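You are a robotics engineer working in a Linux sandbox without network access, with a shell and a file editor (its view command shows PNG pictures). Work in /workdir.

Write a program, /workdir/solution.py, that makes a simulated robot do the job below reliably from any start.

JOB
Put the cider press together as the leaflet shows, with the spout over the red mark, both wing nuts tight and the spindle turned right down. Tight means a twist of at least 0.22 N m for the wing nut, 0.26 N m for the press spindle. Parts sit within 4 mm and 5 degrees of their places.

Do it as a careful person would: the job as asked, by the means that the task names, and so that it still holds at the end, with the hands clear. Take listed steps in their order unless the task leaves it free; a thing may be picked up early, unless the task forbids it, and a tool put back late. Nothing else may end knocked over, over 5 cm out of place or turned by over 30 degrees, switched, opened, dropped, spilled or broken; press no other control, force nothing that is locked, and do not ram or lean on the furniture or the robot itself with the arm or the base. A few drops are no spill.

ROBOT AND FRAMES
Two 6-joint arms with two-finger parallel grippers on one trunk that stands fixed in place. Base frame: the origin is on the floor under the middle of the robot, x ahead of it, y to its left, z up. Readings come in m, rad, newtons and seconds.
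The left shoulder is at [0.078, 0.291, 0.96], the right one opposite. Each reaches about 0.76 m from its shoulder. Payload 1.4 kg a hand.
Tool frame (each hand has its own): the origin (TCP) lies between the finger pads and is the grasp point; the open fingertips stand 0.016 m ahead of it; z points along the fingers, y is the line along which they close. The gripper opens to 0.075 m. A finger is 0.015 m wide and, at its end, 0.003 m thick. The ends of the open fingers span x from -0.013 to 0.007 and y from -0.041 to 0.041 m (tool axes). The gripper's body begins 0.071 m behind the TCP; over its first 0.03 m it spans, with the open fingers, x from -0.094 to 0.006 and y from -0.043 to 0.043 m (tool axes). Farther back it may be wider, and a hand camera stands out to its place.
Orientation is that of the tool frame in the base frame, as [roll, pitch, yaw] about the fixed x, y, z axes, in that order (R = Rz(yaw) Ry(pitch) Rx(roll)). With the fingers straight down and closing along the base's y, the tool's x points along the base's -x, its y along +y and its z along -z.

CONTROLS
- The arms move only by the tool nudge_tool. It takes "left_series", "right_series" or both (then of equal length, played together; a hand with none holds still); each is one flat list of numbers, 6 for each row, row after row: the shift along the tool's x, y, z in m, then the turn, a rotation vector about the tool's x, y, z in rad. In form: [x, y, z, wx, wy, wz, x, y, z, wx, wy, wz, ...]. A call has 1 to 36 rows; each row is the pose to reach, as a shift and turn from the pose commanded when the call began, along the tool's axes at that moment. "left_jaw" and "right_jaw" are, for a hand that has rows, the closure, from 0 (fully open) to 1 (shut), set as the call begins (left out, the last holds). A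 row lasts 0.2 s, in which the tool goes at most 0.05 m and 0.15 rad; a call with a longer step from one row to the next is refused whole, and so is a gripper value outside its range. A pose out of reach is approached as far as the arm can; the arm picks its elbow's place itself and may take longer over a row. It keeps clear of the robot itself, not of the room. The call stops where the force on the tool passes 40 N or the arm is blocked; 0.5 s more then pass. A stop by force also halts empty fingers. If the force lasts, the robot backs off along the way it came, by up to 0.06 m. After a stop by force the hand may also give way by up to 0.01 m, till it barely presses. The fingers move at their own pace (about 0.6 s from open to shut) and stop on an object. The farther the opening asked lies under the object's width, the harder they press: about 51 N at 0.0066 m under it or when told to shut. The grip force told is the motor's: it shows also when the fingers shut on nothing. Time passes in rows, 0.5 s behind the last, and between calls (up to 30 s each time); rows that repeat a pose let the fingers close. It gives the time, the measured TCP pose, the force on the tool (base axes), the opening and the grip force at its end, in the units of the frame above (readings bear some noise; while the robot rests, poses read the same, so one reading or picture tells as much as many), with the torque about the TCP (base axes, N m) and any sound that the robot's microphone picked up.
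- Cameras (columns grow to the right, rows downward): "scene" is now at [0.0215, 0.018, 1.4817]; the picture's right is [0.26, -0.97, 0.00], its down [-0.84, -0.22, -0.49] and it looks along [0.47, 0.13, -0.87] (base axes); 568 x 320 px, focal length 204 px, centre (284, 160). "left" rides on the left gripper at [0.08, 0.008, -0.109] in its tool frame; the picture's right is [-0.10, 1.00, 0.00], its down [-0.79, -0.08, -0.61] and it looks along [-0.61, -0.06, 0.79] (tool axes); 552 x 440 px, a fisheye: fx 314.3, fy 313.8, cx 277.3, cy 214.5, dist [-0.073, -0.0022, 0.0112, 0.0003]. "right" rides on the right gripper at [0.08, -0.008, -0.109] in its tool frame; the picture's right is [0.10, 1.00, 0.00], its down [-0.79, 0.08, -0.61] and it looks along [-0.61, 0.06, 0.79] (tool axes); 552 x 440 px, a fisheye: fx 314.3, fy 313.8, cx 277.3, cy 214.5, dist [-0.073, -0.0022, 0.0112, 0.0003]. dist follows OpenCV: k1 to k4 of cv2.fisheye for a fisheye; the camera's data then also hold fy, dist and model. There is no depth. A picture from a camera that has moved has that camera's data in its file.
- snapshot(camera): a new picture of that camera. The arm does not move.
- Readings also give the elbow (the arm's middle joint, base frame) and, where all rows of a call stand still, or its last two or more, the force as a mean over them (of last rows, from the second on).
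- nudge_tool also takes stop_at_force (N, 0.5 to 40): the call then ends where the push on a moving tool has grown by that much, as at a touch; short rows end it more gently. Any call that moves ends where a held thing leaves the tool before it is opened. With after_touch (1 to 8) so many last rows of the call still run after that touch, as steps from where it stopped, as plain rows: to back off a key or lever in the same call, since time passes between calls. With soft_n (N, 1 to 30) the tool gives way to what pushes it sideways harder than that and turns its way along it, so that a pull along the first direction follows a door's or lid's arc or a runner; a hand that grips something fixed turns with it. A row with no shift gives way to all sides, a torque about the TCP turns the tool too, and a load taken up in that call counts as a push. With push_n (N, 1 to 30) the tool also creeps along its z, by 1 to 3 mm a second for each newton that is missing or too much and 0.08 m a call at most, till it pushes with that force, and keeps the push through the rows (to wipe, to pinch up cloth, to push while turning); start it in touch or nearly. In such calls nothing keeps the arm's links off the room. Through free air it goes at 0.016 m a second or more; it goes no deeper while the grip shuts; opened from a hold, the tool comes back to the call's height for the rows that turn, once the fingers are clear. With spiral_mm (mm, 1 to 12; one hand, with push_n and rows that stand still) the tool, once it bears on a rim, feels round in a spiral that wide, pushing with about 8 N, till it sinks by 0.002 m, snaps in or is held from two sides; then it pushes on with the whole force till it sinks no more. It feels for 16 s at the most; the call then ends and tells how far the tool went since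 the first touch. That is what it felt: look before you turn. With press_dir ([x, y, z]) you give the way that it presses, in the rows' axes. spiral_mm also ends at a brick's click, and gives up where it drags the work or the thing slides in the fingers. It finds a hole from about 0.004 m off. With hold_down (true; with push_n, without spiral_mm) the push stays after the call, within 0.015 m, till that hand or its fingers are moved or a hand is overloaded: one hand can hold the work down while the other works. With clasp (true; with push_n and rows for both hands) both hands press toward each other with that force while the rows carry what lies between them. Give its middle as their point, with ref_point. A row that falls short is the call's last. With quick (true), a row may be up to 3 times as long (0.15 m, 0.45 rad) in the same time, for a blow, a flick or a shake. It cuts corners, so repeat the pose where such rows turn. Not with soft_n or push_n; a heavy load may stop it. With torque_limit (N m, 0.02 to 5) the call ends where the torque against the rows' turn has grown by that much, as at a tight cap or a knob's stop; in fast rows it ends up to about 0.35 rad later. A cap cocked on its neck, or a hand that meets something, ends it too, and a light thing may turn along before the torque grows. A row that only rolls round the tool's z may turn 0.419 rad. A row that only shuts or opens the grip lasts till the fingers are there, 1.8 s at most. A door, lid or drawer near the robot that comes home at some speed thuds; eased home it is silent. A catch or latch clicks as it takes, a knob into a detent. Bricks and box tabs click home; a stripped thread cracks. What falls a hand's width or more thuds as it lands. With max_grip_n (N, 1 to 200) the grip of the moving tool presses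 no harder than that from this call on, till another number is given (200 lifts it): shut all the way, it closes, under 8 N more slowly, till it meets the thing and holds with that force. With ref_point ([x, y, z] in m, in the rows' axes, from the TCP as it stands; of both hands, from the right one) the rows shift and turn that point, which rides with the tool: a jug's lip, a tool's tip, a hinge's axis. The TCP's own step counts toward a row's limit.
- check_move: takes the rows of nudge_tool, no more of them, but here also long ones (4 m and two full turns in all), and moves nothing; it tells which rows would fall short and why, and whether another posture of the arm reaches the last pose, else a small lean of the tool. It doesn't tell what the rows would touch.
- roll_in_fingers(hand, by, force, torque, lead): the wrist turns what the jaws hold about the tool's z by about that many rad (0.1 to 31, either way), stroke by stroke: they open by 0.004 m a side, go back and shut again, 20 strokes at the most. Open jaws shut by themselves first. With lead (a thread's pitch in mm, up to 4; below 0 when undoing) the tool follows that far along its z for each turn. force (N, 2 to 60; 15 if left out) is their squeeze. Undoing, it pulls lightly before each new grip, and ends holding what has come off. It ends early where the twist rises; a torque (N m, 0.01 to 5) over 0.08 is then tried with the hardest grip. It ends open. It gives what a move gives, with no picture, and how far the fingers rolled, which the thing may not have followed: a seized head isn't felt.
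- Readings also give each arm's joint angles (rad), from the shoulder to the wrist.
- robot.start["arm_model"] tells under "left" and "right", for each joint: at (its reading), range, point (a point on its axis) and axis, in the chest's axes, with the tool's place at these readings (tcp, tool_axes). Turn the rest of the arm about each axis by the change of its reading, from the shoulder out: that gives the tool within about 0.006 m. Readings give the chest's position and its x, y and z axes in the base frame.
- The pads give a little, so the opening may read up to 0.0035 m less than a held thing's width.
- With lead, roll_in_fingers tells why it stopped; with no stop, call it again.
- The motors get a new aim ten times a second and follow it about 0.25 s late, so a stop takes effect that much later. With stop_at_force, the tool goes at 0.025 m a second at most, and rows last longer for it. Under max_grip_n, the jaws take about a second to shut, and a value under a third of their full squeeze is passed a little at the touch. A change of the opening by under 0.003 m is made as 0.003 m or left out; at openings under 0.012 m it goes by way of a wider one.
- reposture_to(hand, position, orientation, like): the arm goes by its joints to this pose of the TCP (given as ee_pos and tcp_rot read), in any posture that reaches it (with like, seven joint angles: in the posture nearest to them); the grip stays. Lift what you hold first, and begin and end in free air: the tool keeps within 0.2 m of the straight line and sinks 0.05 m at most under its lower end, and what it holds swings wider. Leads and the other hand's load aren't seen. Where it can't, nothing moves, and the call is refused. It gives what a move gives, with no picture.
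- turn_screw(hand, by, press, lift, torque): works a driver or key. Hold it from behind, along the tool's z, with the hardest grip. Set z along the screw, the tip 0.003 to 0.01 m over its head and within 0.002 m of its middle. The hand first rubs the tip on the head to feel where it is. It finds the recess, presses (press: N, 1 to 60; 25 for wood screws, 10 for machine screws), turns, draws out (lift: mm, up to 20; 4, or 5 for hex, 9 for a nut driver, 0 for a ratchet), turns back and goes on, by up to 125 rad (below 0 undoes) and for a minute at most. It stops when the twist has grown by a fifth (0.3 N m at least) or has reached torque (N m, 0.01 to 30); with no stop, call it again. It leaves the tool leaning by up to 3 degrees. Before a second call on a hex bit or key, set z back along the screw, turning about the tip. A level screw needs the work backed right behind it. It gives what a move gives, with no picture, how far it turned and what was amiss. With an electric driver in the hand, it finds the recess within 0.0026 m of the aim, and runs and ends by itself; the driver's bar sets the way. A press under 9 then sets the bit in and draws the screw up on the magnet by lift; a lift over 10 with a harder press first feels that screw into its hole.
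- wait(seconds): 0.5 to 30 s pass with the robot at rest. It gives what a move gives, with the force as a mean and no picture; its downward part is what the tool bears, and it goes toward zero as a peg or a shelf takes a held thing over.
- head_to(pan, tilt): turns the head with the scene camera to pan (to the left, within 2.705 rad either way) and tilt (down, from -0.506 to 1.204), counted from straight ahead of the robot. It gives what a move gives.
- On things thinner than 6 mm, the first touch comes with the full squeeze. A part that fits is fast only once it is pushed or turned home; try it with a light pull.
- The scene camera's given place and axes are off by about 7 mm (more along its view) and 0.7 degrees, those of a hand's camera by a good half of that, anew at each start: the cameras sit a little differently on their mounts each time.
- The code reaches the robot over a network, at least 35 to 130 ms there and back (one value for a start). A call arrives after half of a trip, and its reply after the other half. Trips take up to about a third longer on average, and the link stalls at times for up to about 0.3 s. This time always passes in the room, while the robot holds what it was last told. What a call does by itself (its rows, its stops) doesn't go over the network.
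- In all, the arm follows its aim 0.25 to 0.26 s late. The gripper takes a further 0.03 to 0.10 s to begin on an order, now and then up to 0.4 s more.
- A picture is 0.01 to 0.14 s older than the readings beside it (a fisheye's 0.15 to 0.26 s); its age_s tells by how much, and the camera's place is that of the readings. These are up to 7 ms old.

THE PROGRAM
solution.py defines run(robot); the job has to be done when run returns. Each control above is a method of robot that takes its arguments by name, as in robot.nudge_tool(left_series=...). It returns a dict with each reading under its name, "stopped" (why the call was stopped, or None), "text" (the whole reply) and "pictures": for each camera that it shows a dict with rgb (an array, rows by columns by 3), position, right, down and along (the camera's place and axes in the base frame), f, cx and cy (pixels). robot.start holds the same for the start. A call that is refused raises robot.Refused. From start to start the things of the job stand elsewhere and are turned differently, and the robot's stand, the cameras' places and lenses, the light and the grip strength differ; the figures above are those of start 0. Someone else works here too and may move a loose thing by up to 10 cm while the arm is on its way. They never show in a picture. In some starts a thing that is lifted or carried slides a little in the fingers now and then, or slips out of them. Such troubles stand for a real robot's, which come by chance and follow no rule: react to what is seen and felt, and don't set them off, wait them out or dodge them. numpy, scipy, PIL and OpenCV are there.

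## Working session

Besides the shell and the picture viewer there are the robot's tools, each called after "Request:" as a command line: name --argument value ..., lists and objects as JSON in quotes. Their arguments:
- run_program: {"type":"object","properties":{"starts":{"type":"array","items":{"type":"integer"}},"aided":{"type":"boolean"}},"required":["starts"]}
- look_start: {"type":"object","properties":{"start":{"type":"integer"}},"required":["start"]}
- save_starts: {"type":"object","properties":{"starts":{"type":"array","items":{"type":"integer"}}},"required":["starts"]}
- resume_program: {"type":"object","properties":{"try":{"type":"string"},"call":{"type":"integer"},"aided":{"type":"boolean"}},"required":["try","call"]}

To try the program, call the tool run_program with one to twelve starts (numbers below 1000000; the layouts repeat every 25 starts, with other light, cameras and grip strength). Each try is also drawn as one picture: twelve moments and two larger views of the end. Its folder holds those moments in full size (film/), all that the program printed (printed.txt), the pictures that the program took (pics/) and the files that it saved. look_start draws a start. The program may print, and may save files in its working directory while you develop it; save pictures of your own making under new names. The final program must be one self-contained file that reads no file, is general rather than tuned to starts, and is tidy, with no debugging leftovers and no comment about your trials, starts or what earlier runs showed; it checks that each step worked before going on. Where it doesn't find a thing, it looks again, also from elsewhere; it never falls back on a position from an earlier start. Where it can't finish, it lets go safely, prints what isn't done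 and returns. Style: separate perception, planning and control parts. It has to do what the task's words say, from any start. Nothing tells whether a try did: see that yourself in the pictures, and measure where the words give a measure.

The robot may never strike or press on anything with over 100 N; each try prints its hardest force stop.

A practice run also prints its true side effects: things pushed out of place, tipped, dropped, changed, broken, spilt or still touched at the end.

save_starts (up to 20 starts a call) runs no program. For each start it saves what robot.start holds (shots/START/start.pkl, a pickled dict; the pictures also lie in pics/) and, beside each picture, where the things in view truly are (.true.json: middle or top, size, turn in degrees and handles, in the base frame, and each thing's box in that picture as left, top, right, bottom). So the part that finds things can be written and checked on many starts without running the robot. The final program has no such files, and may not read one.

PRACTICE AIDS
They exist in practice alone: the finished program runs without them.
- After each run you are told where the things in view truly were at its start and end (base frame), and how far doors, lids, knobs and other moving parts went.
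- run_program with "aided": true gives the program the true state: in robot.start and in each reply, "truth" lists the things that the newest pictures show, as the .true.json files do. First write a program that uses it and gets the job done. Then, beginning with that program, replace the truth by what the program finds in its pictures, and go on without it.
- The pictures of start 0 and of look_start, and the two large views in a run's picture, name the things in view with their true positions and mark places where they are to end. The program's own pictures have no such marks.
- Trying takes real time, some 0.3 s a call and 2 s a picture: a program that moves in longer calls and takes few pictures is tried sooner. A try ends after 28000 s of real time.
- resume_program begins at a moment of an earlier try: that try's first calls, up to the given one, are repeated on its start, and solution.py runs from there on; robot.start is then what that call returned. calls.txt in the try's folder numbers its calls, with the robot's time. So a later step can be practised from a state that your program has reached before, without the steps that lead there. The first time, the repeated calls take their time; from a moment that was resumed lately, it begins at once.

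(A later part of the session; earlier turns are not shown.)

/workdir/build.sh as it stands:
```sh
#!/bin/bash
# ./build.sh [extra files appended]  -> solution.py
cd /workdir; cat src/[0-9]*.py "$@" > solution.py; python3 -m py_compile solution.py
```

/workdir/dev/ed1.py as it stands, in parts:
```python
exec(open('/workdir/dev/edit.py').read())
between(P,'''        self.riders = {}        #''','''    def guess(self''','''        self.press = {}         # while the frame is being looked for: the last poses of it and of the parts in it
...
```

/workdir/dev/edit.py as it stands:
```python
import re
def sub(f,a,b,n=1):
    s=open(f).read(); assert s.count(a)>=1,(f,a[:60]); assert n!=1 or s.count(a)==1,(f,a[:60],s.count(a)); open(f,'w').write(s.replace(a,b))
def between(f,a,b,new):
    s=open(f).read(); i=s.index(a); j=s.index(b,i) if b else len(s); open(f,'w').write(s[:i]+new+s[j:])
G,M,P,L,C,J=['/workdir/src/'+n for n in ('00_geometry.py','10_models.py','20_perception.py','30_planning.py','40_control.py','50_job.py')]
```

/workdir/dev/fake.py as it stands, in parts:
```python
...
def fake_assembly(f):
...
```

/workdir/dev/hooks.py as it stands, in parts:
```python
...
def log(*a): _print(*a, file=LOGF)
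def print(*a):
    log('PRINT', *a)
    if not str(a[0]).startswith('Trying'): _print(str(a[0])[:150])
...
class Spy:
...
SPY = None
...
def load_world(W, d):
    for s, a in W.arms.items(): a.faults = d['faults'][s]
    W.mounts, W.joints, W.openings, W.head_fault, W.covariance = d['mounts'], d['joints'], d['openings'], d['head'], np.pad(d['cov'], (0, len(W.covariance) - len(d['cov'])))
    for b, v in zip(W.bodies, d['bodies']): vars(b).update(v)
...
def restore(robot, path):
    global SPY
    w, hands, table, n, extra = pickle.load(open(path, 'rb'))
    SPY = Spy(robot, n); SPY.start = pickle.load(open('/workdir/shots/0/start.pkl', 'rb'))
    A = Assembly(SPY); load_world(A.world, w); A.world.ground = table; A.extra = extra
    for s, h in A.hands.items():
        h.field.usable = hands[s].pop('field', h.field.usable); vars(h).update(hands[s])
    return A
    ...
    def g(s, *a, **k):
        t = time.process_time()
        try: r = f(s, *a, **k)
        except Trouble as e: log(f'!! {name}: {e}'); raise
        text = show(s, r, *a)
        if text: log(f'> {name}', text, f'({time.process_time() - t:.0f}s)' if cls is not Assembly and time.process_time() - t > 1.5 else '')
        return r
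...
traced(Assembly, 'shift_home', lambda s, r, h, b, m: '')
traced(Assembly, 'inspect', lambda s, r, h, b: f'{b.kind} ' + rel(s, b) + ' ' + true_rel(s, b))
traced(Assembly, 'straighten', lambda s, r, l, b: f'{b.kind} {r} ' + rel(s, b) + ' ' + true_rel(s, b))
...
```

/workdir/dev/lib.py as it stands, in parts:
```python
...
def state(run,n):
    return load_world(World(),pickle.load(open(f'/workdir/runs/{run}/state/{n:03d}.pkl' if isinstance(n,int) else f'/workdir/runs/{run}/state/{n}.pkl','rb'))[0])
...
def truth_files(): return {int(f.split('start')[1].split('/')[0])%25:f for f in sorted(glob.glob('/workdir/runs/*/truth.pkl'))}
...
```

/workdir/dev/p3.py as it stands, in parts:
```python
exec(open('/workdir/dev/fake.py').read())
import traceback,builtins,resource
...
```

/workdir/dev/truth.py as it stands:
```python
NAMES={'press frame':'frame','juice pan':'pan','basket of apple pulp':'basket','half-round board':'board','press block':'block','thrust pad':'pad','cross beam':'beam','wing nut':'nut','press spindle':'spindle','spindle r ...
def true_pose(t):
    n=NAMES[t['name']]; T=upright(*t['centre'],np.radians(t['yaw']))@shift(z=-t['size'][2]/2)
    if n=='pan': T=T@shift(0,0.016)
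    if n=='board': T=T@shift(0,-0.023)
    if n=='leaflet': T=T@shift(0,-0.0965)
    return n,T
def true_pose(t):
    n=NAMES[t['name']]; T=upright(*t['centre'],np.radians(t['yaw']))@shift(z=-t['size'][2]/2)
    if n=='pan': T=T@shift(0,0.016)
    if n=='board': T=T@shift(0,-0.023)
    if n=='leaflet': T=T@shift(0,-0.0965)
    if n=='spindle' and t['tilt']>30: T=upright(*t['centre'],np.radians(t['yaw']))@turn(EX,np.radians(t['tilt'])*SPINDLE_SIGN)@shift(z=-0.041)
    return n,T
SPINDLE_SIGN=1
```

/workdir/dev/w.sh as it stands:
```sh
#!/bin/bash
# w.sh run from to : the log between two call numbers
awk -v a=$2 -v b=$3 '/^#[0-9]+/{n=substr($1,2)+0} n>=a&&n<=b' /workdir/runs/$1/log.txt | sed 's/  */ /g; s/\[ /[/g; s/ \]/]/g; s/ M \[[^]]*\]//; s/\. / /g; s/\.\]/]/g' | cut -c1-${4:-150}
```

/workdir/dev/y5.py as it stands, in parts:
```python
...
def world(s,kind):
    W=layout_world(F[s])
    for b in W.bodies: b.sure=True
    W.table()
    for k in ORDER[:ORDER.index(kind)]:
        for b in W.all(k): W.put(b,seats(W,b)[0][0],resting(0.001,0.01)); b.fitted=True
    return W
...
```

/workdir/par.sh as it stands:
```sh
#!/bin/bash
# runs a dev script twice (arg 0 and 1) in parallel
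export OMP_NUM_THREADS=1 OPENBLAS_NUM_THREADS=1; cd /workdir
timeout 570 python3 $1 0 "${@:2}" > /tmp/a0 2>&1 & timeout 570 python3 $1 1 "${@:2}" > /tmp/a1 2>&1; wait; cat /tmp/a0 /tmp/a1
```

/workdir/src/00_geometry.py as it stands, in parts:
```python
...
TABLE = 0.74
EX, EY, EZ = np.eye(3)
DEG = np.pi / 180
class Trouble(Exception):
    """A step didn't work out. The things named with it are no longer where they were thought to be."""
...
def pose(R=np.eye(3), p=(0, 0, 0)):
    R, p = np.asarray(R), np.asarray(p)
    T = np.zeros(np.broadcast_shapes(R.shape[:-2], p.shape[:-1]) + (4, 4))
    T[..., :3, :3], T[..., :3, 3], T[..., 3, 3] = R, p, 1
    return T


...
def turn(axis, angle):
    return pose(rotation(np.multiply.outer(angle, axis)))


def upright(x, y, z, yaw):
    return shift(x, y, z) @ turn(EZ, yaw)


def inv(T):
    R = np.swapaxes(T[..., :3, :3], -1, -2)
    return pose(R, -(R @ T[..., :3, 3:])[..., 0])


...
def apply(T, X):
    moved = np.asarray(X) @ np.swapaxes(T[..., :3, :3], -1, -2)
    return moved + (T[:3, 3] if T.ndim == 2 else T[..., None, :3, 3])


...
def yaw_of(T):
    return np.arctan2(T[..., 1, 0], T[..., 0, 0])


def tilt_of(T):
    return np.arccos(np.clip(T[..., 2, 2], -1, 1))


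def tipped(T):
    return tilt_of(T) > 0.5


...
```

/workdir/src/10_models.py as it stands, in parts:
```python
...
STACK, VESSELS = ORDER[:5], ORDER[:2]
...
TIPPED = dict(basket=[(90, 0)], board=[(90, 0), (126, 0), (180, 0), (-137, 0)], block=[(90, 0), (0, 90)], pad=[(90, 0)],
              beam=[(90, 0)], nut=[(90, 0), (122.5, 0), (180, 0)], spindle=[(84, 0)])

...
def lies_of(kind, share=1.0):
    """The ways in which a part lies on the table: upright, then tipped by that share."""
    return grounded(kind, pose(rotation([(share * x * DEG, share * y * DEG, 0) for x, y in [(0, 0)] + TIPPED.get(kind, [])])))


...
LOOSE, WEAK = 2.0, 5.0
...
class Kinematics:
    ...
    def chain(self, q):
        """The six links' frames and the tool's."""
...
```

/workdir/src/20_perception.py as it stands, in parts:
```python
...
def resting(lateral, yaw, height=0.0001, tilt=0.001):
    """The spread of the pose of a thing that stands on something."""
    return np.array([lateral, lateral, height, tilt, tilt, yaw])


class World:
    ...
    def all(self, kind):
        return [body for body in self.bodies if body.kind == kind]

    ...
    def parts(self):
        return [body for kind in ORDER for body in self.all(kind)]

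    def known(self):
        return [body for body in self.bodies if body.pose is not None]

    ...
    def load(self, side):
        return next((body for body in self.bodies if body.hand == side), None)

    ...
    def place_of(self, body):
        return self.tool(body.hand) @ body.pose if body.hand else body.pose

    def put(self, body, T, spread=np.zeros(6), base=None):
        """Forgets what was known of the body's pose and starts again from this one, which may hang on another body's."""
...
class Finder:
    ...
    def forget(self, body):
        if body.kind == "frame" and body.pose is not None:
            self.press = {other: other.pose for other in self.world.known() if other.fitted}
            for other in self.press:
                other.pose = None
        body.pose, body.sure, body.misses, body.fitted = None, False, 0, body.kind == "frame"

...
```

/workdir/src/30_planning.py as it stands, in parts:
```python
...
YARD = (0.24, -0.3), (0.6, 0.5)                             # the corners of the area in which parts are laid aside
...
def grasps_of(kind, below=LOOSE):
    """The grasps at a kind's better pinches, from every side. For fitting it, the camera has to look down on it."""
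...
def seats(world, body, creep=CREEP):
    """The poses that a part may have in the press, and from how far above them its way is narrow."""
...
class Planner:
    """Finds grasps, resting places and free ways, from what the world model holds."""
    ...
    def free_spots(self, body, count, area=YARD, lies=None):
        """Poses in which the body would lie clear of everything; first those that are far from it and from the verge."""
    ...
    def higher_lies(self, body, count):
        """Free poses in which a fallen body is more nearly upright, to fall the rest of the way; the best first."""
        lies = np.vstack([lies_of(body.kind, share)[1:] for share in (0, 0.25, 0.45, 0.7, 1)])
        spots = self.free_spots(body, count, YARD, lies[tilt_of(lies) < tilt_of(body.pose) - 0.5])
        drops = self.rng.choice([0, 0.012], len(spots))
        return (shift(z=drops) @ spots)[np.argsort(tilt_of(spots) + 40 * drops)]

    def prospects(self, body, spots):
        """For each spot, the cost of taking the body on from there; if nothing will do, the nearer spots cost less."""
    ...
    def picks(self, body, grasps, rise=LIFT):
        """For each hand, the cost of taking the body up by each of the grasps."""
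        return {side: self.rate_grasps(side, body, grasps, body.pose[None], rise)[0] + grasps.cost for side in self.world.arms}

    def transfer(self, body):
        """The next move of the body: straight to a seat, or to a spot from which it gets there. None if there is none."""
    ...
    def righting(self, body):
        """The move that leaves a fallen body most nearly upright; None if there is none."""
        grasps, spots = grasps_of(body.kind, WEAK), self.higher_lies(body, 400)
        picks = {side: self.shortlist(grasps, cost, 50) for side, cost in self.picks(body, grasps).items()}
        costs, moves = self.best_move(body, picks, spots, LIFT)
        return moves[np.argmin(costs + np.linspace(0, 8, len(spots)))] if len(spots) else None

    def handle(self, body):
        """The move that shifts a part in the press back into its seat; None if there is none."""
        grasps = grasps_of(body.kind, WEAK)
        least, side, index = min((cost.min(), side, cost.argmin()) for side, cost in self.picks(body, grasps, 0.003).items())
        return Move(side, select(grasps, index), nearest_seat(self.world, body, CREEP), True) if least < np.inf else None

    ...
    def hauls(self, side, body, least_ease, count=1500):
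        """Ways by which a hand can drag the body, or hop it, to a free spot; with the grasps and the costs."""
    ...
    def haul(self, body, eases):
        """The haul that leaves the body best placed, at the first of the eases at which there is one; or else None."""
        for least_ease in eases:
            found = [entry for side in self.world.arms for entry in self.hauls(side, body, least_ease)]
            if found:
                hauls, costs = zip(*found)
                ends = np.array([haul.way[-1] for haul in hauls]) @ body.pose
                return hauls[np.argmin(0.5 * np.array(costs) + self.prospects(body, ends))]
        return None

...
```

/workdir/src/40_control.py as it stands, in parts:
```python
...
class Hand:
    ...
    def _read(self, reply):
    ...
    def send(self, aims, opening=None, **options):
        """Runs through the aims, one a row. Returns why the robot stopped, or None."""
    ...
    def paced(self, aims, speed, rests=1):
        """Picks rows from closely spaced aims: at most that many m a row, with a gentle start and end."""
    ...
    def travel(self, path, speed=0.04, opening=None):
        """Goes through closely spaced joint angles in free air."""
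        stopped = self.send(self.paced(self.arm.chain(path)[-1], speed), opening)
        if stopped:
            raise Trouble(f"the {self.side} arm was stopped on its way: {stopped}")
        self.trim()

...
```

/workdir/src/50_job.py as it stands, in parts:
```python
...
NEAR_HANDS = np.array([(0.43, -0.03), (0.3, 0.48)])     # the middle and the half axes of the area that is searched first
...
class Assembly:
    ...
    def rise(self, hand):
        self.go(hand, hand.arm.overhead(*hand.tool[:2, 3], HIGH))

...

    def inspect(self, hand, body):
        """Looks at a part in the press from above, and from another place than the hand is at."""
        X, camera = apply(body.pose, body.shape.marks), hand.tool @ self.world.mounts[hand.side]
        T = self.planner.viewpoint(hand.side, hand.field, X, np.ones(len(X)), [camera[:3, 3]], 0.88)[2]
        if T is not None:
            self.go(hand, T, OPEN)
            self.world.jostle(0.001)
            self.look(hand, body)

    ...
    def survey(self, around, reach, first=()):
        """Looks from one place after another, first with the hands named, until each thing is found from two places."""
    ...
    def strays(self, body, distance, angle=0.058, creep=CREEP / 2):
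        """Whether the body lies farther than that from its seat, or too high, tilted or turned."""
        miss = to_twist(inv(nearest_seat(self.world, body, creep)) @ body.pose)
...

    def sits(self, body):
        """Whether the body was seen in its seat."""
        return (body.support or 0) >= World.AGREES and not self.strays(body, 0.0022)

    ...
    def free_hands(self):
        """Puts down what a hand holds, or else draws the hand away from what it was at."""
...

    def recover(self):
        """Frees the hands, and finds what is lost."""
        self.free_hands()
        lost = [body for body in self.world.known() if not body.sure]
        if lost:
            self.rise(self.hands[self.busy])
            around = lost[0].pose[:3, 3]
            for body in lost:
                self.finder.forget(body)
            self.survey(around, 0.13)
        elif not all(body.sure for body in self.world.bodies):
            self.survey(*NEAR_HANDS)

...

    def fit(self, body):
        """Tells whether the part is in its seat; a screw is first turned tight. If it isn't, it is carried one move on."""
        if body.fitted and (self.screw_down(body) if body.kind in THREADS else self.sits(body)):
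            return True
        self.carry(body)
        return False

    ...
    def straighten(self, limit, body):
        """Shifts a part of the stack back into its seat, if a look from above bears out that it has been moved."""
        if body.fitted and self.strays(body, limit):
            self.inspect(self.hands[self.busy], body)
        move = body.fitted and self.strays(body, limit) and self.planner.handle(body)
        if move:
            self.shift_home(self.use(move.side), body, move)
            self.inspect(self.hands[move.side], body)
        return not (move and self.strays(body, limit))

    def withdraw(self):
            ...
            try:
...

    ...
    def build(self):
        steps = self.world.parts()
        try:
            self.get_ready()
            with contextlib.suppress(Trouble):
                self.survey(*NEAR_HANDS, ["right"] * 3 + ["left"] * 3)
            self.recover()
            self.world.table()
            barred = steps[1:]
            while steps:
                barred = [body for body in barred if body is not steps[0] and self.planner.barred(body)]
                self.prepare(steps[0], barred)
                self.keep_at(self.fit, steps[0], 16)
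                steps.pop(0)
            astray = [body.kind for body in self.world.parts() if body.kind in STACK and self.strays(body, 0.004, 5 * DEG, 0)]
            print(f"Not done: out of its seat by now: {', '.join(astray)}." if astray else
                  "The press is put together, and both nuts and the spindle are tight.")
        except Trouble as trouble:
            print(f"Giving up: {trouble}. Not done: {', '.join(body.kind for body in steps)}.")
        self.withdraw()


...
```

```bash
cd /workdir && for r in runs/0{27,29,30,31,34}_start*; do grep -h "^PRINT Trying" $r/log.txt; done | cut -c21-75 | sed 's/left/X/; s/right/X/' | sort | uniq -c | sort -rn
```

```text
     20 the nut isn't where it should be.
     17 not found: spindle.
     12 the spindle isn't where it should be.
      9 not found: nut.
      8 the fingers didn't get the spindle.
      8 not found: board.
      7 the board isn't where it should be.
      7 no place to put the block down.
      6 the pan isn't where it should be.
      5 the spindle slipped out of the fingers.
      5 a pose is out of the X arm's reach.
      4 the spindle calls for another grasp.
      4 the block isn't where it should be.
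      4 not found: basket.
      3 the pad slipped out of the fingers.
      3 the X hand met something.
      3 the X arm was stopped on its way: the arm fell short
      2 the pan slipped out of the fingers.
      2 the board slipped out of the fingers.
      2 the basket slipped out of the fingers.
      2 the basket isn't where it should be.
      2 the X arm was stopped on its way: stopped in row 26 
      1 the block slipped out of the fingers.
      1 the beam slipped out of the fingers.
      1 the X arm was stopped on its way: stopped in row 4 (
      1 the X arm was stopped on its way: stopped in row 30 
      1 the X arm was stopped on its way: stopped in row 28 
```

```bash
cd /workdir && dev/w.sh 034_start207 722 745 170; cat dev/o.py; cat dev/u6.py
```

```text
#722 1409s l n2 [-0.7 1.5 -0.2] [-0.2 0 0.1] F [-2 1 2] w 29.9 
#723 1411s l n1 [0 0 0] [0 0 0] {'max_grip_n': 5, 'jaw': 1.0} F [-2 2 0] w 13.3 
#724 1412s l n1 [0 0 0] [0 0 0] {'max_grip_n': 200, 'jaw': 1.0} F [-4 5 0] w 12.9 
#725 1414s l n6 [-17.3 -0.9 -23.1] [0.1 0.4 0.1] F [-4 4 -2] w 12.9 
 see#726 lea0.91 spi*0.70(1.4mm,1.4) 0.5s
#727 1418s l n27 [14.1 272 -285.4] [-12.1 56.9 115.6] F [0 -1 -1] w 0.0 stopped in row 8 (left hand): the held thing left the tool; 
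PRINT Trying again: the spindle slipped out of the fingers.
#728 1419s l n1 [0 0 0] [0 0 0] {'jaw': 0.6} F [0 0 0] w 29.9 
#729 1420s l n6 [0.6 0.9 -39.7] [-0 0 0] F [4 -5 0] w 29.9 
#730 1422s l n7 [-67.9 66.7 -119.6] [18.3 1.1 -18.8] F [5 -5 4] w 29.9 
#731 1426s l n12 [35.5 -6.7 90] [3.3 9.3 -64.5] {'jaw': 0.0} F [6 -6 2] w 74.5 
 see#732 fra0.56 lea0.91 pan0.62 bas0.48 bea0.87 res0.90 nut0.65 0.1s
> search #732 left FLPBBRBBB.PNN [29 -5 105] 
#733 1433s l n26 [14.4 97.5 22.1] [-22.9 31.4 155.9] {'jaw': 0.0} F [3 -5 0] w 74.5 
 see#734 fra0.63 pan0.61 bas0.57 nut0.55 0.1s
> search #734 left FLPBBRBBB.PNN [39 4 103] (2s)
#735 1437s l n6 [63.5 105.4 -72.2] [-11.1 4.2 3.3] {'jaw': 0.0} F [-7 11 -4] w 74.5 
 see#736 fra0.59 lea0.92 pan0.58 bas0.54 bea0.77 res0.86 boa0.71 boa0.67 blo0.73 nut0.74 0.1s
> search #736 left FLPBBRBBB.PNN [47 -1 113] 
#737 1445s l n33 [-85.8 43.4 63] [-27.5 29.7 149.5] {'jaw': 0.0} F [-1 1 -2] w 74.5 
 see#738 fra0.55 lea0.93 0.1s
> search #738 left FLPBBRBBB.PNN [33 -13 101] 
#739 1454s l n33 [67 15.9 -35.3] [-34.6 -18.6 -145.4] {'jaw': 0.0} F [0 1 -1] w 74.5 
 see#740 0.0s
> search #740 left FLPBBRBBB.PNN [46 -9 103] 
#741 1461s l n21 [106.7 -505.7 -356.2] [16.1 65.3 -66.6] {'jaw': 0.0} F [1 -1 1] w 74.5 
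 see#742 fra0.59 0.1s
> search #742 left FLPBBRBBB.PNN [33 50 108] (3s)
#743 1468s l n13 [-315.4 116 -111.2] [6.7 -9.8 -70.1] {'jaw': 0.0} F [2 0 2] w 74.5 
 see#744 fra0.65 lea0.58 bea0.77 res0.93 nut0.74 0.1s
> search #744 left FLPBBRBBBsPNN [37 15 105] (5s)
#745 1477s l n14 [-56.3 21.4 -71.6] [1.9 -29.2 75.2] {'jaw': 0.0} F [0 -1 0] w 74.5 
 see#746 fra0.56 lea0.53 pan0.63 bas0.57 bea0.85 res0.80 boa0.82 blo0.82 spi0.20 nut0.70 0.9s
> search #746 left FLPBBRBBBsPNN [48 22 114] 
"""o.py SCALE COLS run:n[,n..][@x0,y0,x1,y1] ..."""
import sys,cv2,glob,numpy as np
sc=float(sys.argv[1]); cols=int(sys.argv[2]); ims=[]
for a in sys.argv[3:]:
    run,rest=a.split(':'); ns,_,crop=rest.partition('@'); r,s=run.split('_')
    for n in ns.split(','):
        have=[int(f[-7:-4]) if f[-8]=='/' else int(f[-8:-4]) for f in glob.glob(f'/workdir/runs/{int(r):03d}_start{s}/ov/*.jpg')]; n=str(min(have,key=lambda h:abs(h-int(n)))); im=cv2.imread(f'/workdir/runs/{int(r):03d}_start{s}/ov/{int(n):03d}.jpg')
        if crop: x0,y0,x1,y1=map(int,crop.split(',')); im=im[y0:y1,x0:x1]
        im=cv2.resize(im,None,fx=sc,fy=sc,interpolation=cv2.INTER_AREA if sc<1 else cv2.INTER_CUBIC)
        cv2.putText(im,n,(5,20),0,0.7,(0,255,255),2); ims.append(im)
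h=max(i.shape[0] for i in ims); w=max(i.shape[1] for i in ims)
out=np.zeros((h*((len(ims)+cols-1)//cols),w*cols,3),np.uint8)
for k,i in enumerate(ims): out[k//cols*h:k//cols*h+i.shape[0],k%cols*w:k%cols*w+i.shape[1]]=i
cv2.imwrite('/workdir/view/a.png',out)
"""replays the search pictures of a run: u6.py par run:first:last ..."""
exec(open('/workdir/dev/lib.py').read())
import re
def codes(W): return ''.join('.' if b.pose is None else b.kind[0].upper() if b.sure else b.kind[0] for b in W.bodies[:-1])
for a in sys.argv[2:][int(sys.argv[1])::2]:
    run,first,last,*opt=a.split(':'); run=run.replace('_','_start'); L=open(f'runs/{run}/log.txt').read()
    ns=[n for n in map(int,re.findall(r'> search #(\d+)',L)) if int(first)<=n<=int(last)]
    W=seen(run,ns[0])[0]; F=Finder(W); out=[]; t=time.time()
    lost=[b for b in W.bodies if not b.sure]
    for k,n in enumerate(ns):
        V,name,pic,_=seen(run,n)
        for s in W.arms: W.arm_moved(s,V.joints[s],V.openings[s])
        if opt and k==0:
            for b in lost: b.lies=all_lies_of(b.kind)
        F.search(name,pic); out.append(codes(W))
        if all(b.sure for b in W.bodies) and 'all' not in opt: break
    print(run,*out,f'{time.time()-t:.0f}s','pan',W['pan'].pose is not None and round(yaw_of(W['pan'].pose)/DEG),'was',V['pan'].pose is not None and round(yaw_of(V['pan'].pose)/DEG),flush=True)
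    if opt:
        for b in lost+[W['frame']]:
            if b.pose is not None: print('  ',b.kind,apply(b.pose,b.shape.middle),'tilt',round(tilt_of(b.pose)/DEG),'yaw',round(yaw_of(b.pose)/DEG),b.support)
        pickle.dump(W,open(f'cache/replay_{run}_{first}.pkl','wb'))
```

```bash
cd /workdir && grep -h "let_go spindle" runs/0{27,29,30,31,34}_start*/log.txt | sed 's/.*yaw \(-*[0-9]*\) tilt \([0-9.]*\) TRUE.*tilt/\2/' | tr '\n' ';' | cut -c1-900; echo; grep -n "fallen\|lies_of" src/*.py
```

```text
82.4 84 ;0.3 0 ;84.6 84 ;0.2 0 ;85.4 84 ;0.3 0 ;82.0 84 ;0.1 0 ;0.1 0 ;84.7 84 ;0.2 0 ;0.3 0 ;0.2 0 ;84.1 84 ;0.2 0 ;83.3 84 ;84.5 84 ;84.6 84 ;82.9 84 ;84.3 84 ;0.5 0 ;84.2 84 ;82.9 84 ;83.7 84 ;83.7 84 ;1.2 0 ;0.4 0 ;82.3 84 ;82.9 84 ;

src/10_models.py:185:def lies_of(kind, share=1.0):
src/10_models.py:190:def all_lies_of(kind):
src/10_models.py:192:    lies, slants = lies_of(kind), np.array([-28, -14, 14, 28]) * DEG
src/10_models.py:199:    return (np.abs((shift(z=-TABLE) @ T)[..., None, 2, :] - lies_of(kind)[:, 2]) @ [1, 1, 1, 10]).min(-1) > 0.15
src/20_perception.py:264:        self.lies = lies_of(kind)[:None if kind == "spindle" else 1]     # the lies in which it is looked for
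src/20_perception.py:267:    def fallen(self):
src/20_perception.py:353:        body.hand, body.width, body.fitted, body.lies = side, grasp.width, False, lies_of(body.kind)
src/30_planning.py:302:            lies = lies_of(body.kind)[:None if body.kind == "spindle" or tipped(self.world.place_of(body)) else 1]
src/30_planning.py:312:        """Free poses in which a fallen body is more nearly upright, to fall the rest of the way; the best first."""
src/30_planning.py:313:        lies = np.vstack([lies_of(body.kind, share)[1:] for share in (0, 0.25, 0.45, 0.7, 1)])
src/30_planning.py:322:            if body.fallen:
src/30_planning.py:328:            if cost.min() > 2 * GOOD and not body.fallen:
src/30_planning.py:356:        """The move that leaves a fallen body most nearly upright; None if there is none."""
src/50_job.py:104:                body.lies = all_lies_of(body.kind) if body.kind in ORDER else body.lies
src/50_job.py:316:        fallen = body.fallen
src/50_job.py:317:        move = self.planner.righting(body) if fallen else self.planner.transfer(body)
src/50_job.py:327:        body.sure = not fallen
```

```bash
cd /workdir && python3 - <<'E'
exec(open('/workdir/dev/edit.py').read())
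sub(M,'spindle=[(84, 0)])','spindle=[(84, 0), (180, 0)])')
sub(M,'''def all_lies_of(kind):''','''def fallen(kind, T):
    """Whether a part in that lie has to be turned over before it can be fitted. The spindle may lie on its side."""
    return tilt_of(T) > 2 if kind == "spindle" else tipped(T)


def usual_lies_of(kind):
    return lies_of(kind)[~fallen(kind, lies_of(kind))]


def all_lies_of(kind):''')
sub(P,'''        self.lies = lies_of(kind)[:None if kind == "spindle" else 1]     # the lies in which it is looked for

    @property
    def fallen(self):
        """Whether the thing, which lies at rest, has to be set upright before it can be fitted."""
        return tipped(self.pose) and self.kind != "spindle"
''','''        self.lies = usual_lies_of(kind)     # the lies in which it is looked for

    @property
    def fallen(self):
        return fallen(self.kind, self.pose)
''')
sub(L,'''lies = lies_of(body.kind)[:None if body.kind == "spindle" or tipped(self.world.place_of(body)) else 1]''',
 '''lies = (lies_of if fallen(body.kind, self.world.place_of(body)) else usual_lies_of)(body.kind)''')
sub(L,'''        lies = np.vstack([lies_of(body.kind, share)[1:] for share in (0, 0.25, 0.45, 0.7, 1)])
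''','''        shares = (1,) if body.kind == "spindle" else (0, 0.25, 0.45, 0.7, 1)
        lies = np.vstack([lies_of(body.kind, share)[1:] for share in shares])
''')
sub(J,'''        fallen = body.fallen
        move = self.planner.righting(body) if fallen else self.planner.transfer(body)''','''        righted = body.fallen
        move = self.planner.righting(body) if righted else self.planner.transfer(body)''')
sub(J,'body.sure = not fallen','body.sure = not righted')
E
cat > dev/w3.py <<'E'
src=open('/workdir/dev/u6.py').read().replace("b.lies=all_lies_of(b.kind)","b.lies=lies_of(b.kind)")
exec(src)
E
python3 dev/w3.py 0 034_207:732:760:x; grep -a "spindle" runs/034_start207/printed.txt | head -3
```

```text
034_start207 FLPBBRBBBsPNN FLPBBRBBBSPNN 3s pan -89 was -89
   spindle [ 0.411 -0.064  0.78 ] tilt 180 yaw -40 0.5939613184510184
   frame [0.395 0.207 0.843] tilt 0 yaw -90 0.6343577015345341
Giving up: the spindle didn't get into its place. Not done: spindle.
```

```bash
cd /workdir && python3 - <<'E'
exec(open('/workdir/dev/edit.py').read())
sub(C,'''        """Goes through closely spaced joint angles in free air."""
        stopped = self.send(self.paced(self.arm.chain(path)[-1], speed), opening)
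        if stopped:
''','''        """Goes through closely spaced joint angles in free air. If it meets something, it goes some way back."""
        aims = self.arm.chain(path)[-1]
        stopped = self.send(self.paced(aims, speed), opening)
        if stopped:
            reached = (np.abs(path - self.joints) @ self.arm.LEVERS).argmin()
            self.send(self.paced(aims[reached::-1][:40], 0.01))
''')
between(J,'''    def recover(self):''','''    def fit(self''','''    def recover(self, troubled=False):
        """Frees the hands, finds what is lost, and after a trouble makes sure that the press stands where it stood."""
        self.free_hands()
        lost = [body for body in self.world.known() if not body.sure]
        if lost:
            self.rise(self.hands[self.busy])
            around = lost[0].pose[:3, 3]
            for body in lost:
                self.finder.forget(body)
            self.survey(around, 0.13)
        elif not all(body.sure for body in self.world.bodies):
            self.survey(*NEAR_HANDS)
        elif troubled:
            self.inspect(self.world["frame"])

    def keep_at(self, task, body, patience):
        """Takes the task up again after each trouble, till it is done. A part in the press is given up at the third miss."""
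        self.planner.shunned, missed, tries, troubled = [], [], 0, False
        while tries < patience:
            try:
                self.recover(troubled)
                troubled = False
                if task(body):
                    return
                tries += 1
            except Trouble as trouble:
                print(f"Trying again: {trouble}.")
                tries, troubled = tries + trouble.tries, True
                self.planner.shunned.append(self.hands[self.busy].tool)
                missed += [lost for lost in trouble.lost if lost.fitted]
                for lost in trouble.lost:
                    lost.sure = lost.fitted and lost.kind != "frame" and missed.count(lost) < 3
        raise Trouble(f"the {body.kind} didn't get into its place")

''')
sub(J,'''    def inspect(self, hand, body):
        """Looks at a part in the press from above, and from another place than the hand is at."""
        X, camera''','''    def inspect(self, body):
        """Looks at a part of the press from above, and from another place than the hand is at."""
        hand = self.hands[self.busy]
        X, camera''')
sub(J,'''        if body.fitted and self.strays(body, limit):
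            self.inspect(self.hands[self.busy], body)
        move = body.fitted and self.strays(body, limit) and self.planner.handle(body)
''','''        move = self.seen_astray(body, limit) and self.planner.handle(body)
''')
sub(J,'self.inspect(self.hands[move.side], body)','self.inspect(body)')
sub(J,'''        """Shifts a part of the stack back into its seat, if a look from above bears out that it has been moved."""''','''        """Shifts a part of the stack back into its seat, if it has been moved."""''')
sub(J,'''    def sits(self, body):''','''    def seen_astray(self, body, *limits):
        """Whether a part in the press strays, also at a look from above."""
        if body.fitted and self.strays(body, *limits):
            self.inspect(body)
        return body.fitted and self.strays(body, *limits)

    def sits(self, body):''')
sub(J,'''if body.kind in STACK and self.strays(body, 0.004, 5 * DEG, 0)]''','''if body.kind in STACK and self.seen_astray(body, 0.004, 5 * DEG, 0)]''')
sub(J,'''Not done: {', '.join(body.kind for body in steps)}.")''','''Not done: {', '.join(body.kind for body in steps) or 'the last check'}.")''')
E
sed -i "s/traced(Assembly, 'inspect', lambda s, r, h, b:/traced(Assembly, 'inspect', lambda s, r, b:/" dev/hooks.py; cat dev/ex15.py; grep -n "inspect" dev/*.py | cut -c1-100; grep -n "out of the" runs/034_start2{03,13}/log.txt; ls runs/034_start207/state | grep -v '^[0-9]'; grep "== saved" runs/034_start207/log.txt | tail -3
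```

```text
def run(robot):
    A = restore(robot, '/workdir/runs/031_start197/state/fit12.pkl'); W = A.world
    A.busy = min(A.hands, key=lambda s: abs(W.tool(s)[1, 3]))
    try:
        A.keep_at(A.straighten, W['block'], 5)
        log('grip force', A.hands[A.busy].reply[A.busy + '_grasp_force'])
        for d in ([0, 0.004], [0.003, 0], [0, -0.004], [-0.003, 0.002]):
            real = globals()['nearest_seat']
            globals()['nearest_seat'] = lambda w, b, c=0.0: real(w, b, c) @ shift(*d)
            A.straighten(W["block"])
            globals()['nearest_seat'] = real
            log('DISPLACED', d)
            A.keep_at(A.straighten, W['block'], 5)
    except Exception:
        log(traceback.format_exc())
dev/hooks.py:113:traced(Assembly, 'inspect', lambda s, r, b: f'{b.kind} ' + rel(s, b) + ' ' + true_r
runs/034_start203/log.txt:740:!! shift_home: a pose is out of the right arm's reach
runs/034_start203/log.txt:741:!! straighten: a pose is out of the right arm's reach
runs/034_start203/log.txt:742:PRINT Trying again: a pose is out of the right arm's reach.
runs/034_start213/log.txt:627:!! screw_down: a pose is out of the right arm's reach
runs/034_start213/log.txt:628:PRINT Trying again: a pose is out of the right arm's reach.
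runs/034_start213/log.txt:692:!! screw_down: a pose is out of the right arm's reach
runs/034_start213/log.txt:693:PRINT Trying again: a pose is out of the right arm's reach.
fit10.pkl
fit11.pkl
fit12.pkl
fit2.pkl
fit3.pkl
fit4.pkl
fit6.pkl
fit7.pkl
fit8.pkl
survey27.pkl
survey670.pkl
survey696.pkl
== saved fit12 call 632
== saved survey670 call 670
== saved survey696 call 696
```

```bash
cd /workdir && sed -n '730,756p' runs/034_start203/log.txt | sed 's/  */ /g; s/ M \[[^]]*\]//' | cut -c1-170; echo; sed -n '618,632p' runs/034_start213/log.txt | sed 's/  */ /g; s/ M \[[^]]*\]//' | cut -c1-170
```

```text
 see#561 fra0.73 lea0.84 pan0.51 bas0.53 bea0.82 res0.85 boa0.63 boa0.94 blo0.84 spi0.41 pad0.60 nut0.39 nut0.67 0.5s
#562 1138s r n2 [0.8 1.5 1.5] [-0.1 -0.1 0.1] F [ 0 1 -3] w 60.2 
#563 1138s r n2 [ 2. -0.7 -1.4] [ 0.2 -0. 0.2] F [-2 -4 -2] w 60.2 
#564 1141s r n1 [0. 0. 0.] [0. 0. 0.] {'max_grip_n': 5, 'jaw': 1.0} F [ 1 10 0] w 43.8 
#565 1142s r n1 [0. 0. 0.] [0. 0. 0.] {'max_grip_n': 200, 'jaw': 1.0} F [ 2 10 0] w 43.2 
#566 1143s r n2 [-1.5 -0.3 0.6] [ 0.3 -0.5 -0.2] F [ -3 -11 1] w 43.2 
#567 1144s r n1 [0. 0. 0.] [0. 0. 0.] {'jaw': 0.2} F [-1 -4 0] w 60.2 
#568 1146s r n6 [ 0.2 -1.3 -40.3] [ 0.2 -0.5 0.1] F [ 1 0 -2] w 60.2 
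 see#569 fra0.68 lea0.85 pan0.54 bas0.52 bea0.83 res0.91 boa0.58 boa0.81 blo0.82 spi0.45 pad0.67(1.5mm,0.4) nut0.40 nut0.68 0.8s
> let_go block [ 1.4 3. 134.1] yaw 4 tilt 0.1 TRUE [ 2 3 134] yaw 5 tilt 0 
!! shift_home: a pose is out of the right arm's reach
!! straighten: a pose is out of the right arm's reach
PRINT Trying again: a pose is out of the right arm's reach.
#570 1156s r n36 [118.9 -19. -46.6] [ 47.4 66.3 -121. ] {'jaw': 0.0} F [5 6 1] w 74.9 
#571 1157s r n6 [-37.9 5.5 -23.8] [-3.3 5.6 29.7] {'jaw': 0.0} F [ 0 -1 2] w 74.9 
 see#572 fra0.64 pan0.54 bas0.48 bea0.86 boa0.61 boa0.60(1.6mm,0.1) blo0.68 pad0.45(1.3mm,0.3) nut0.38 nut0.68 0.5s
> inspect block [ 1.7 3.1 134.2] yaw 5 tilt 0.1 TRUE [ 2 3 134] yaw 5 tilt 0 
> handle block l w44 lean 52 
#573 1164s r n26 [ -48.3 -245.9 -688.4] [ 60. -54.5 6.9] {'jaw': 0.0} F [-1 1 -3] w 74.9 
#574 1168s l n13 [ 178.1 -253. 122.5] [ 26.9 -32.8 47.3] {'jaw': 0.2} F [1 0 3] w 59.8 
 see#575 fra0.62 lea0.83 pan0.83 bas0.58 bea0.86 res0.84 boa0.57 boa0.82 blo0.75 pad0.48 nut0.65 0.5s
#576 1170s l n4 [-2.1 2.4 21.2] [-0.4 -0.3 -0.3] F [-3 0 2] w 59.8 
#577 1171s l n5 [-1.2 0.5 19.4] [0.3 0. 0.2] F [-4 1 0] w 59.8 
 see#578 fra0.61 lea0.78 pan0.82 bas0.51 bea0.81 res0.82 boa0.70 boa0.79 blo0.60 pad0.59 0.3s
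#579 1173s l n2 [-0.8 -0.4 0.8] [ 0.2 -0.2 0.1] F [-1 -1 2] w 59.8 
#580 1175s l n1 [0. 0. 0.] [0. 0. 0.] {'max_grip_n': 5, 'jaw': 1.0} F [ 0 -1 0] w 43.8 
#581 1176s l n1 [0. 0. 0.] [0. 0. 0.] {'max_grip_n': 200, 'jaw': 1.0} F [2 0 2] w 43.2 

#477 968s r n1 [0. 0. 0.] [0. 0. 0.] {'jaw': 1.0} F [10 6 2] w 38.7 
#478 974s r n15 [-2.8 4.4 7.3] [72.1 -2.2 50.9] {'torque_limit': 0.17} F [-3 -6 0] w 38.7 
> twist 87 of 88 limit 0.17 firm False 
#479 975s r n1 [0. 0. 0.] [0. 0. 0.] {'jaw': 0.25} F [-4 -6 -2] w 55.8 
#480 976s r n4 [-17.9 0.8 -11.4] [-0.7 -0.3 -0.4] F [ 1 0 -4] w 55.8 
> stroke r w18 lean 45 run 100 
#481 980s r n15 [-0.9 -6.7 3.9] [-61.4 10.8 -51.8] {'jaw': 0.55} F [-8 -7 -3] w 33.8 
 see#482 fra0.73 pan0.71 bas0.52 bea0.70 boa0.55 boa0.68 blo0.65 pad0.52 nut0.49 nut0.48 0.4s
> see_screw [102. 0.3 206.7] yaw 124 tilt 0.1 TRUE [102 0 206] yaw -56 tilt 0 
!! screw_down: a pose is out of the right arm's reach
PRINT Trying again: a pose is out of the right arm's reach.
#483 982s r n1 [0. 0. 0.] [0. 0. 0.] {'jaw': 0.55} F [-8 -6 -3] w 33.8 
#484 983s r n5 [ -0.6 0.4 -25.1] [ 0.2 0.1 -0. ] F [-5 -3 -1] w 33.8 
> stroke r w18 lean 45 run 100 
#485 985s r n3 [ 0.3 -0.4 27.1] [ 1.1 -0.3 1.5] {'jaw': 0.55} F [7 6 3] w 33.8 
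```

```bash
cd /workdir && cat >> dev/hooks.py <<'E'
def restore_at(robot, run, saved, n):
    """resume at call n - 1, where n is a snapshot's number; the commanded pose is taken to be the reading"""
    A = restore(robot, f'/workdir/runs/{run}/state/{saved}.pkl'); SPY.n = n - 1
    d, name, _ = pickle.load(open(f'/workdir/runs/{run}/state/{n:03d}.pkl', 'rb')); load_world(A.world, d); A.busy = name
    for h in A.hands.values(): h._read(robot.start); h.aim = h.reading
    return A
E
cat > dev/ex16.py <<'E'


def run(robot):
    A = restore_at(robot, '034_start207', 'survey696', 732); W = A.world
    try:
        W['spindle'].lies = lies_of('spindle')
        A.survey(np.array([0.4, -0.05, 0]), 0.13)
        A.keep_at(A.fit, W['spindle'], 16)
    except Exception:
        log(traceback.format_exc())
    A.withdraw()
E
./build.sh dev/hooks.py dev/ex16.py
```

```text
(no output)
```

Request:
resume_program --try "034_start207" --call 731 --aided true

```text
start 207: the program ran to its end; ended at 1904 s after 211 calls; force stops 0; side effects: none; picture: runs/035_start207/film.png
truly, at the start (base frame, m): press frame middle [0.399, 0.202, 0.844], turned -90.0 degrees; juice pan middle [0.295, 0.47, 0.752], turned -164.0 degrees; basket of apple pulp middle [0.502, 0.472, 0.785], turned 79.0 degrees; half-round board middle [0.328, -0.089, 0.756], turned -93.0 degrees; half-round board middle [0.55, -0.105, 0.756], turned -175.0 degrees; press block middle [0.425, -0.052, 0.751], turned -67.0 degrees; thrust pad middle [0.448, 0.046, 0.751], turned 0.0 degrees; cross beam middle [0.249, -0.056, 0.749], turned 80.0 degrees; wing nut middle [0.281, -0.226, 0.75], turned -115.0 degrees; wing nut middle [0.488, -0.258, 0.75], turned 119.0 degrees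; press spindle middle [0.619, 0.063, 0.751], turned -12.0 degrees; spindle rest middle [0.558, 0.115, 0.757], turned -90.0 degrees
truly, at the end (base frame, m):
```

```bash
cd /workdir && grep -v "^#\|see#" runs/035_start207/log.txt | cut -c1-140 | head -24; grep -v "^#\|see#" runs/035_start207/log.txt | cut -c1-140 | tail -7
```

```text
> search #733 left FLPBBRBBBsPNN [ 32   7 105] 
> search #735 left FLPBBRBBBSPNN [ 46  -1 100] 
== saved survey735 call 735
> survey done at 1434s real 1177 cpu 4 
> righting spindle from 179 NONE 
> haul spindle l w14 lean 16 c0.5 drag [-56.3 -11.9   0. ] -67.4 (5s)
> haul spindle [280.8 -28.2  82.5] yaw -17 tilt 179.8 TRUE [279 -28  82] yaw -18 tilt 180 
> righting spindle from 180 NONE 
> haul spindle r w14 lean 16 c0.5 hop [16.3 -1.9  0. ] -46.8 (5s)
> haul spindle [280.9 -18.8  82.4] yaw -63 tilt 178.6 TRUE [281 -17  82] yaw -64 tilt 180 
> righting spindle from 179 NONE 
> haul spindle r w14 lean 1 c0.5 drag [ -4.7 -11.8   0. ] -1.0 (5s)
> haul spindle [288.3 -19.   82.4] yaw -67 tilt 178.7  
> righting spindle from 179 NONE 
> haul spindle l w14 lean 33 c0.5 hop [-9.6 -9.6  0. ] 0.5 (5s)
> haul spindle [292.3 -28.9  82.3] yaw -64 tilt 179.0 TRUE [291 -30  82] yaw -65 tilt 180 
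> righting spindle from 179 NONE 
> haul spindle r w14 lean 0 c0.5 drag [ 13.5 -63.1   0. ] -2.8 (5s)
> haul spindle [350.1 -16.9  82.4] yaw -66 tilt 179.2  
> righting spindle from 179 NONE 
> haul spindle l w14 lean 24 c0.5 drag [-33.2  35.3   0. ] 3.1 (4s)
> haul spindle [316.3 -44.7  82.2] yaw -65 tilt 178.3  
> righting spindle from 178 NONE 
> haul spindle r w14 lean 6 c0.5 hop [-18.2  26.4   0. ] -2.0 (5s)
  File "solution.py", line 2521, in g
    try: r = f(s, *a, **k)
             ~^^^^^^^^^^^^
  File "solution.py", line 2369, in keep_at
    raise Trouble(f"the {body.kind} didn't get into its place")
<run_path>.Trouble: the spindle didn't get into its place
```

```bash
cd /workdir && cat > dev/w4.py <<'E'
exec(open('/workdir/dev/lib.py').read())
W=state('035_start207','survey735'); W.ground=pickle.load(open('runs/035_start207/state/survey735.pkl','rb'))[2]
P=Planner(W); b=W['spindle']; g=grasps_of('spindle',WEAK); print(len(g.cost), b.pose)
for s,c in P.picks(b,g).items():
    ok=np.isfinite(c); print(s,ok.sum(), np.unique((180-tilt_of(b.pose@g.pose[ok])/DEG).round()))
sp=P.higher_lies(b,400); print(len(sp), np.unique((tilt_of(sp)/DEG).round()))
print(P.righting(b))
E
python3 dev/w4.py
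```

```text
8414 [[ 0.739 -0.674 -0.016  0.413]
 [-0.674 -0.739 -0.019 -0.063]
 [ 0.     0.025 -1.     0.822]
 [ 0.     0.     0.     1.   ]]
left 914 [ 1.  6.  8.  9. 14. 15. 16. 21. 23. 24. 29. 30. 31. 36. 38. 39. 44. 46. 51. 54. 59.]
right 760 [ 1.  6.  8.  9. 14. 15. 21. 23. 29. 30. 36. 44. 51. 59.]
400 [84.]
None
```

```bash
cd /workdir && python3 - <<'E'
exec(open('/workdir/dev/edit.py').read())
sub(L,'''        shares = (1,) if body.kind == "spindle" else (0, 0.25, 0.45, 0.7, 1)
        lies = np.vstack([lies_of(body.kind, share)[1:] for share in shares])
''','''        lies = np.vstack([lies_of(body.kind, share)[1:] for share in (0, 0.25, 0.45, 0.7, 1)])
''')
E
cat > dev/p9.py <<'E'
"""every tipped lie of every kind, offline: p9.py par [kinds] [layouts]"""
exec(open('/workdir/dev/fake.py').read())
import traceback,builtins
F=truth_files(); args=sys.argv[2:]; kinds=[a for a in args if a.isalpha()] or list(TIPPED)
rng=np.random.default_rng(1)
for k in ([int(a) for a in args if a.isdigit()])[int(sys.argv[1])::2]:
  out=[]
  for kind in kinds:
    for lie in lies_of(kind)[fallen(kind,lies_of(kind))]:
        A=fake_assembly(F[k]); W=A.world; b=W[kind]
        for o in W.parts()[:W.parts().index(b)]: W.put(o,seats(W,o)[0][0],resting(0.001,0.01)); o.fitted=True
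        b.pose=rng.choice(A.planner.free_spots(b,3000,YARD,lie[None])); t=time.time()
        def survey(*a):
            # it falls into the nearest stable lie
            T=last[0]; L=lies_of(kind); up=T[2,:3]; c=apply(T,b.shape.middle); i=np.argmax(L[:,2,:3]@up+0.25*(np.arange(len(L))==0))
            W.put(b,upright(c[0],c[1],TABLE,yaw_of(T))@L[i],resting(0.001,0.01)); b.sure=True; A.log.append(f'>{tilt_of(T)/DEG:.0f}>{tilt_of(L[i])/DEG:.0f} ')
        last=[None]; fg=A.finder.forget
        def forget(o): last[0]=o.pose; fg(o)
        A.finder.forget=forget; A.survey=survey; A.screw_down=lambda b:True
        def print(*a):
            if A.log[-1:]!=[m:='!'+a[0][14:40]]: A.log.append(m)
        try: A.keep_at(A.fit,b,8)
        except Trouble: A.log.append('XXX')
        out.append(f'{kind[:3]}{tilt_of(lie)/DEG:.0f} '+''.join(A.log))
  builtins.print(k,' | '.join(out),flush=True)
E
./par.sh dev/p9.py spindle 0 1 2 3 4 5 6 7 | cut -c1-200
```

```text
0 spi180 r22>126>84 l20
2 spi180 r23>126>180 r15>126>180 r22>126>84 r18l39
4 spi180 r23>126>180 r30>126>84 l32
6 spi180 r30>126>180 r22>126>84 l20
1 spi180 r38>126>180 l60>84>84 l18l17
3 spi180 r30>126>84 r14l39
5 spi180 r22>126>180 r38>126>84 r16
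7 spi180 l38>126>180 l22>126>84 r6l39
```

```bash
cd /workdir && ./par.sh dev/p9.py basket board block pad beam nut 3 8 | tr '|' '\n' | cut -c1-170
```

```text
3 bas90 !no hand gets at the basket>90>0 l8 
 boa90 l30>32>0 l8 
 boa126 l60>45>0 l8 
 boa180 r0>137>137 l47>34>0 l22 
 boa137 Hlbow14c3.6^12/-5 Hlbow14c3.1^2/-11 Hlbow14c3.4^1/-1 Hlbow14c3.2_1/-5 Hlbow14c3.2_2/1 Hlbow14c3.3^1/3 Hlbow14c3.3_1/27 Hlbow14c2.9^0/66 XXX 
 blo90 r15>40>0 r8l15 
 blo90 l37>23>0 r8l15 
 pad90 l38>23>0 l8 
 bea90 r8>40>0 l0 
 nut90 Hlnuw40c0.9_8/-47 r30>23>0 l23 
 nut123 r18>55>0 r30 
 nut180 r0>123>123 Hrnuw40c2.8^13/-10 r3>81>90 r22>23>0 l15
8 bas90 l79>0>0 l8 
 boa90 l23>57>90 l8>23>0 l8 
 boa126 l37>32>0 l22 
 boa180 l8>137>137 Hlbow14c3.2^10/-3 Hlbow14c2.9_1/-27 Hlbow14c2.9^2/29 Hlbow14c3.0_3/2 Hlbow14c2.9^3/10 l49>34>0 l8XXX 
 boa137 Hlbow44c3.5^18/46 l54>62>0 l8 
 blo90 l30>40>0 l7 
 blo90 r15>40>0 l0 
 pad90 r30>40>0 r38 
 bea90 l0>40>0 r45 
 nut90 l30>31>0 l15 
 nut123 Hrnuw40c2.9^17/-37 r2>81>0 r22 
 nut180 l8>126>123 r12>90>90 l22>23>0 l15
```

```bash
cd /workdir && python3 - <<'E'
exec(open('/workdir/dev/edit.py').read())
sub(L,'''                ends = np.array([haul.way[-1] for haul in hauls]) @ body.pose
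                return hauls[np.argmin(0.5 * np.array(costs) + self.prospects(body, ends))]
''','''                later = np.arange(-2, 3)[:, None]       # turns that further hauls could add
                ends = np.array([haul.way[-1] for haul in hauls]) @ body.level_axes @ turn(EZ, later) @ inv(body.level_axes)
                onward = self.prospects(body, ends.reshape(-1, 4, 4) @ body.pose).reshape(len(later), -1) + 9 * np.sqrt(abs(later))
                return hauls[np.argmin(0.5 * np.array(costs) + onward.min(0))]
''')
E
./par.sh dev/p9.py board 3 8 5 11 | tr '|' '\n' | cut -c1-170 | grep "boa1[38]"
```

```text
 boa180 l8>137>137 Hlbow14c2.8^3/-13 Hlbow14c3.1^2/-6 Hlbow44c3.7^2/37 Hlbow44c3.7^2/-2 Hlbow44c3.4^0/-13 Hlbow44c3.5_1/-3 Hlbow44c3.6_2/-34 XXX 
 boa137 l51>34>0 l30
 boa180 r8>137>137 Hrbow14c3.1^9/24 r47>34>0 r30 
 boa137 l54>34>0 l22
 boa180 r38>137>137 r49>34>0 l38 
 boa137 Hrbow14c2.9^4/-63 r54>62>0 r30
 boa180 r22>126>126 r46>40>0 l8 
 boa137 r51>34>0 r30
```

```bash
cd /workdir && cat > dev/w5.py <<'E'
src=open('/workdir/dev/p9.py').read()
src=src.replace("import traceback,builtins","""import traceback,builtins
_r=Planner.righting; _p=Planner.prospects
def righting(s,b):
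    g=grasps_of(b.kind,WEAK); r=_r(s,b)
    if tilt_of(b.pose)>2.3: builtins.print('  righting',round(tilt_of(b.pose)/DEG),b.pose[:2,3],'yaw',round(yaw_of(b.pose)/DEG),{k:int(np.isfinite(c).sum()) for k,c in s.picks(b,g).items()},r is not None)
    return r
def prospects(s,b,sp):
    r=_p(s,b,sp)
    if tilt_of(b.pose)>2.3 and len(r)%5==0: builtins.print('    prospects',r.reshape(5,-1).min(1).round(1))
    return r
Planner.righting=righting; Planner.prospects=prospects
""")
exec(src)
E
python3 dev/w5.py 0 board 3 | cut -c1-150
```

```text
  righting 180 [0.395 0.434] yaw 150 {'left': 60, 'right': 0} True
  righting 137 [0.407 0.453] yaw -121 {'left': 0, 'right': 0} False
    prospects [29.1 29.7 29.2 29.2 29.5]
  righting 137 [0.433 0.447] yaw -134 {'left': 0, 'right': 0} False
    prospects [28.9 29.3 29.1 29.2 29.2]
  righting 137 [0.438 0.425] yaw -139 {'left': 0, 'right': 0} False
    prospects [29.1 29.2 29.1 29.3 29.3]
  righting 137 [0.421 0.427] yaw -103 {'left': 0, 'right': 0} False
    prospects [28.3 28.8 28.7 28.8 29. ]
  righting 137 [0.424 0.405] yaw -105 {'left': 0, 'right': 0} False
    prospects [28.7 28.7 28.7 28.8 28.9]
  righting 137 [0.424 0.4  ] yaw -118 {'left': 0, 'right': 0} False
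    prospects [28.4 28.8 28.8 28.6 28.8]
  righting 137 [0.427 0.408] yaw -122 {'left': 0, 'right': 0} False
    prospects [28.4 28.7 28.8 28.6 28.9]
  righting 137 [ 0.353 -0.123] yaw -57 {'left': 5, 'right': 0} True
3 boa90 l45>0>0 l8 | boa126 l55>57>90 l0>23>0 l8 | boa180 l8>137>137 Hlbow14c2.8^3/-13 Hlbow14c3.1^2/-6 Hlbow44c3.7^2/37 Hlbow44c3.7^2/-2 Hlbow44c3.4^
```

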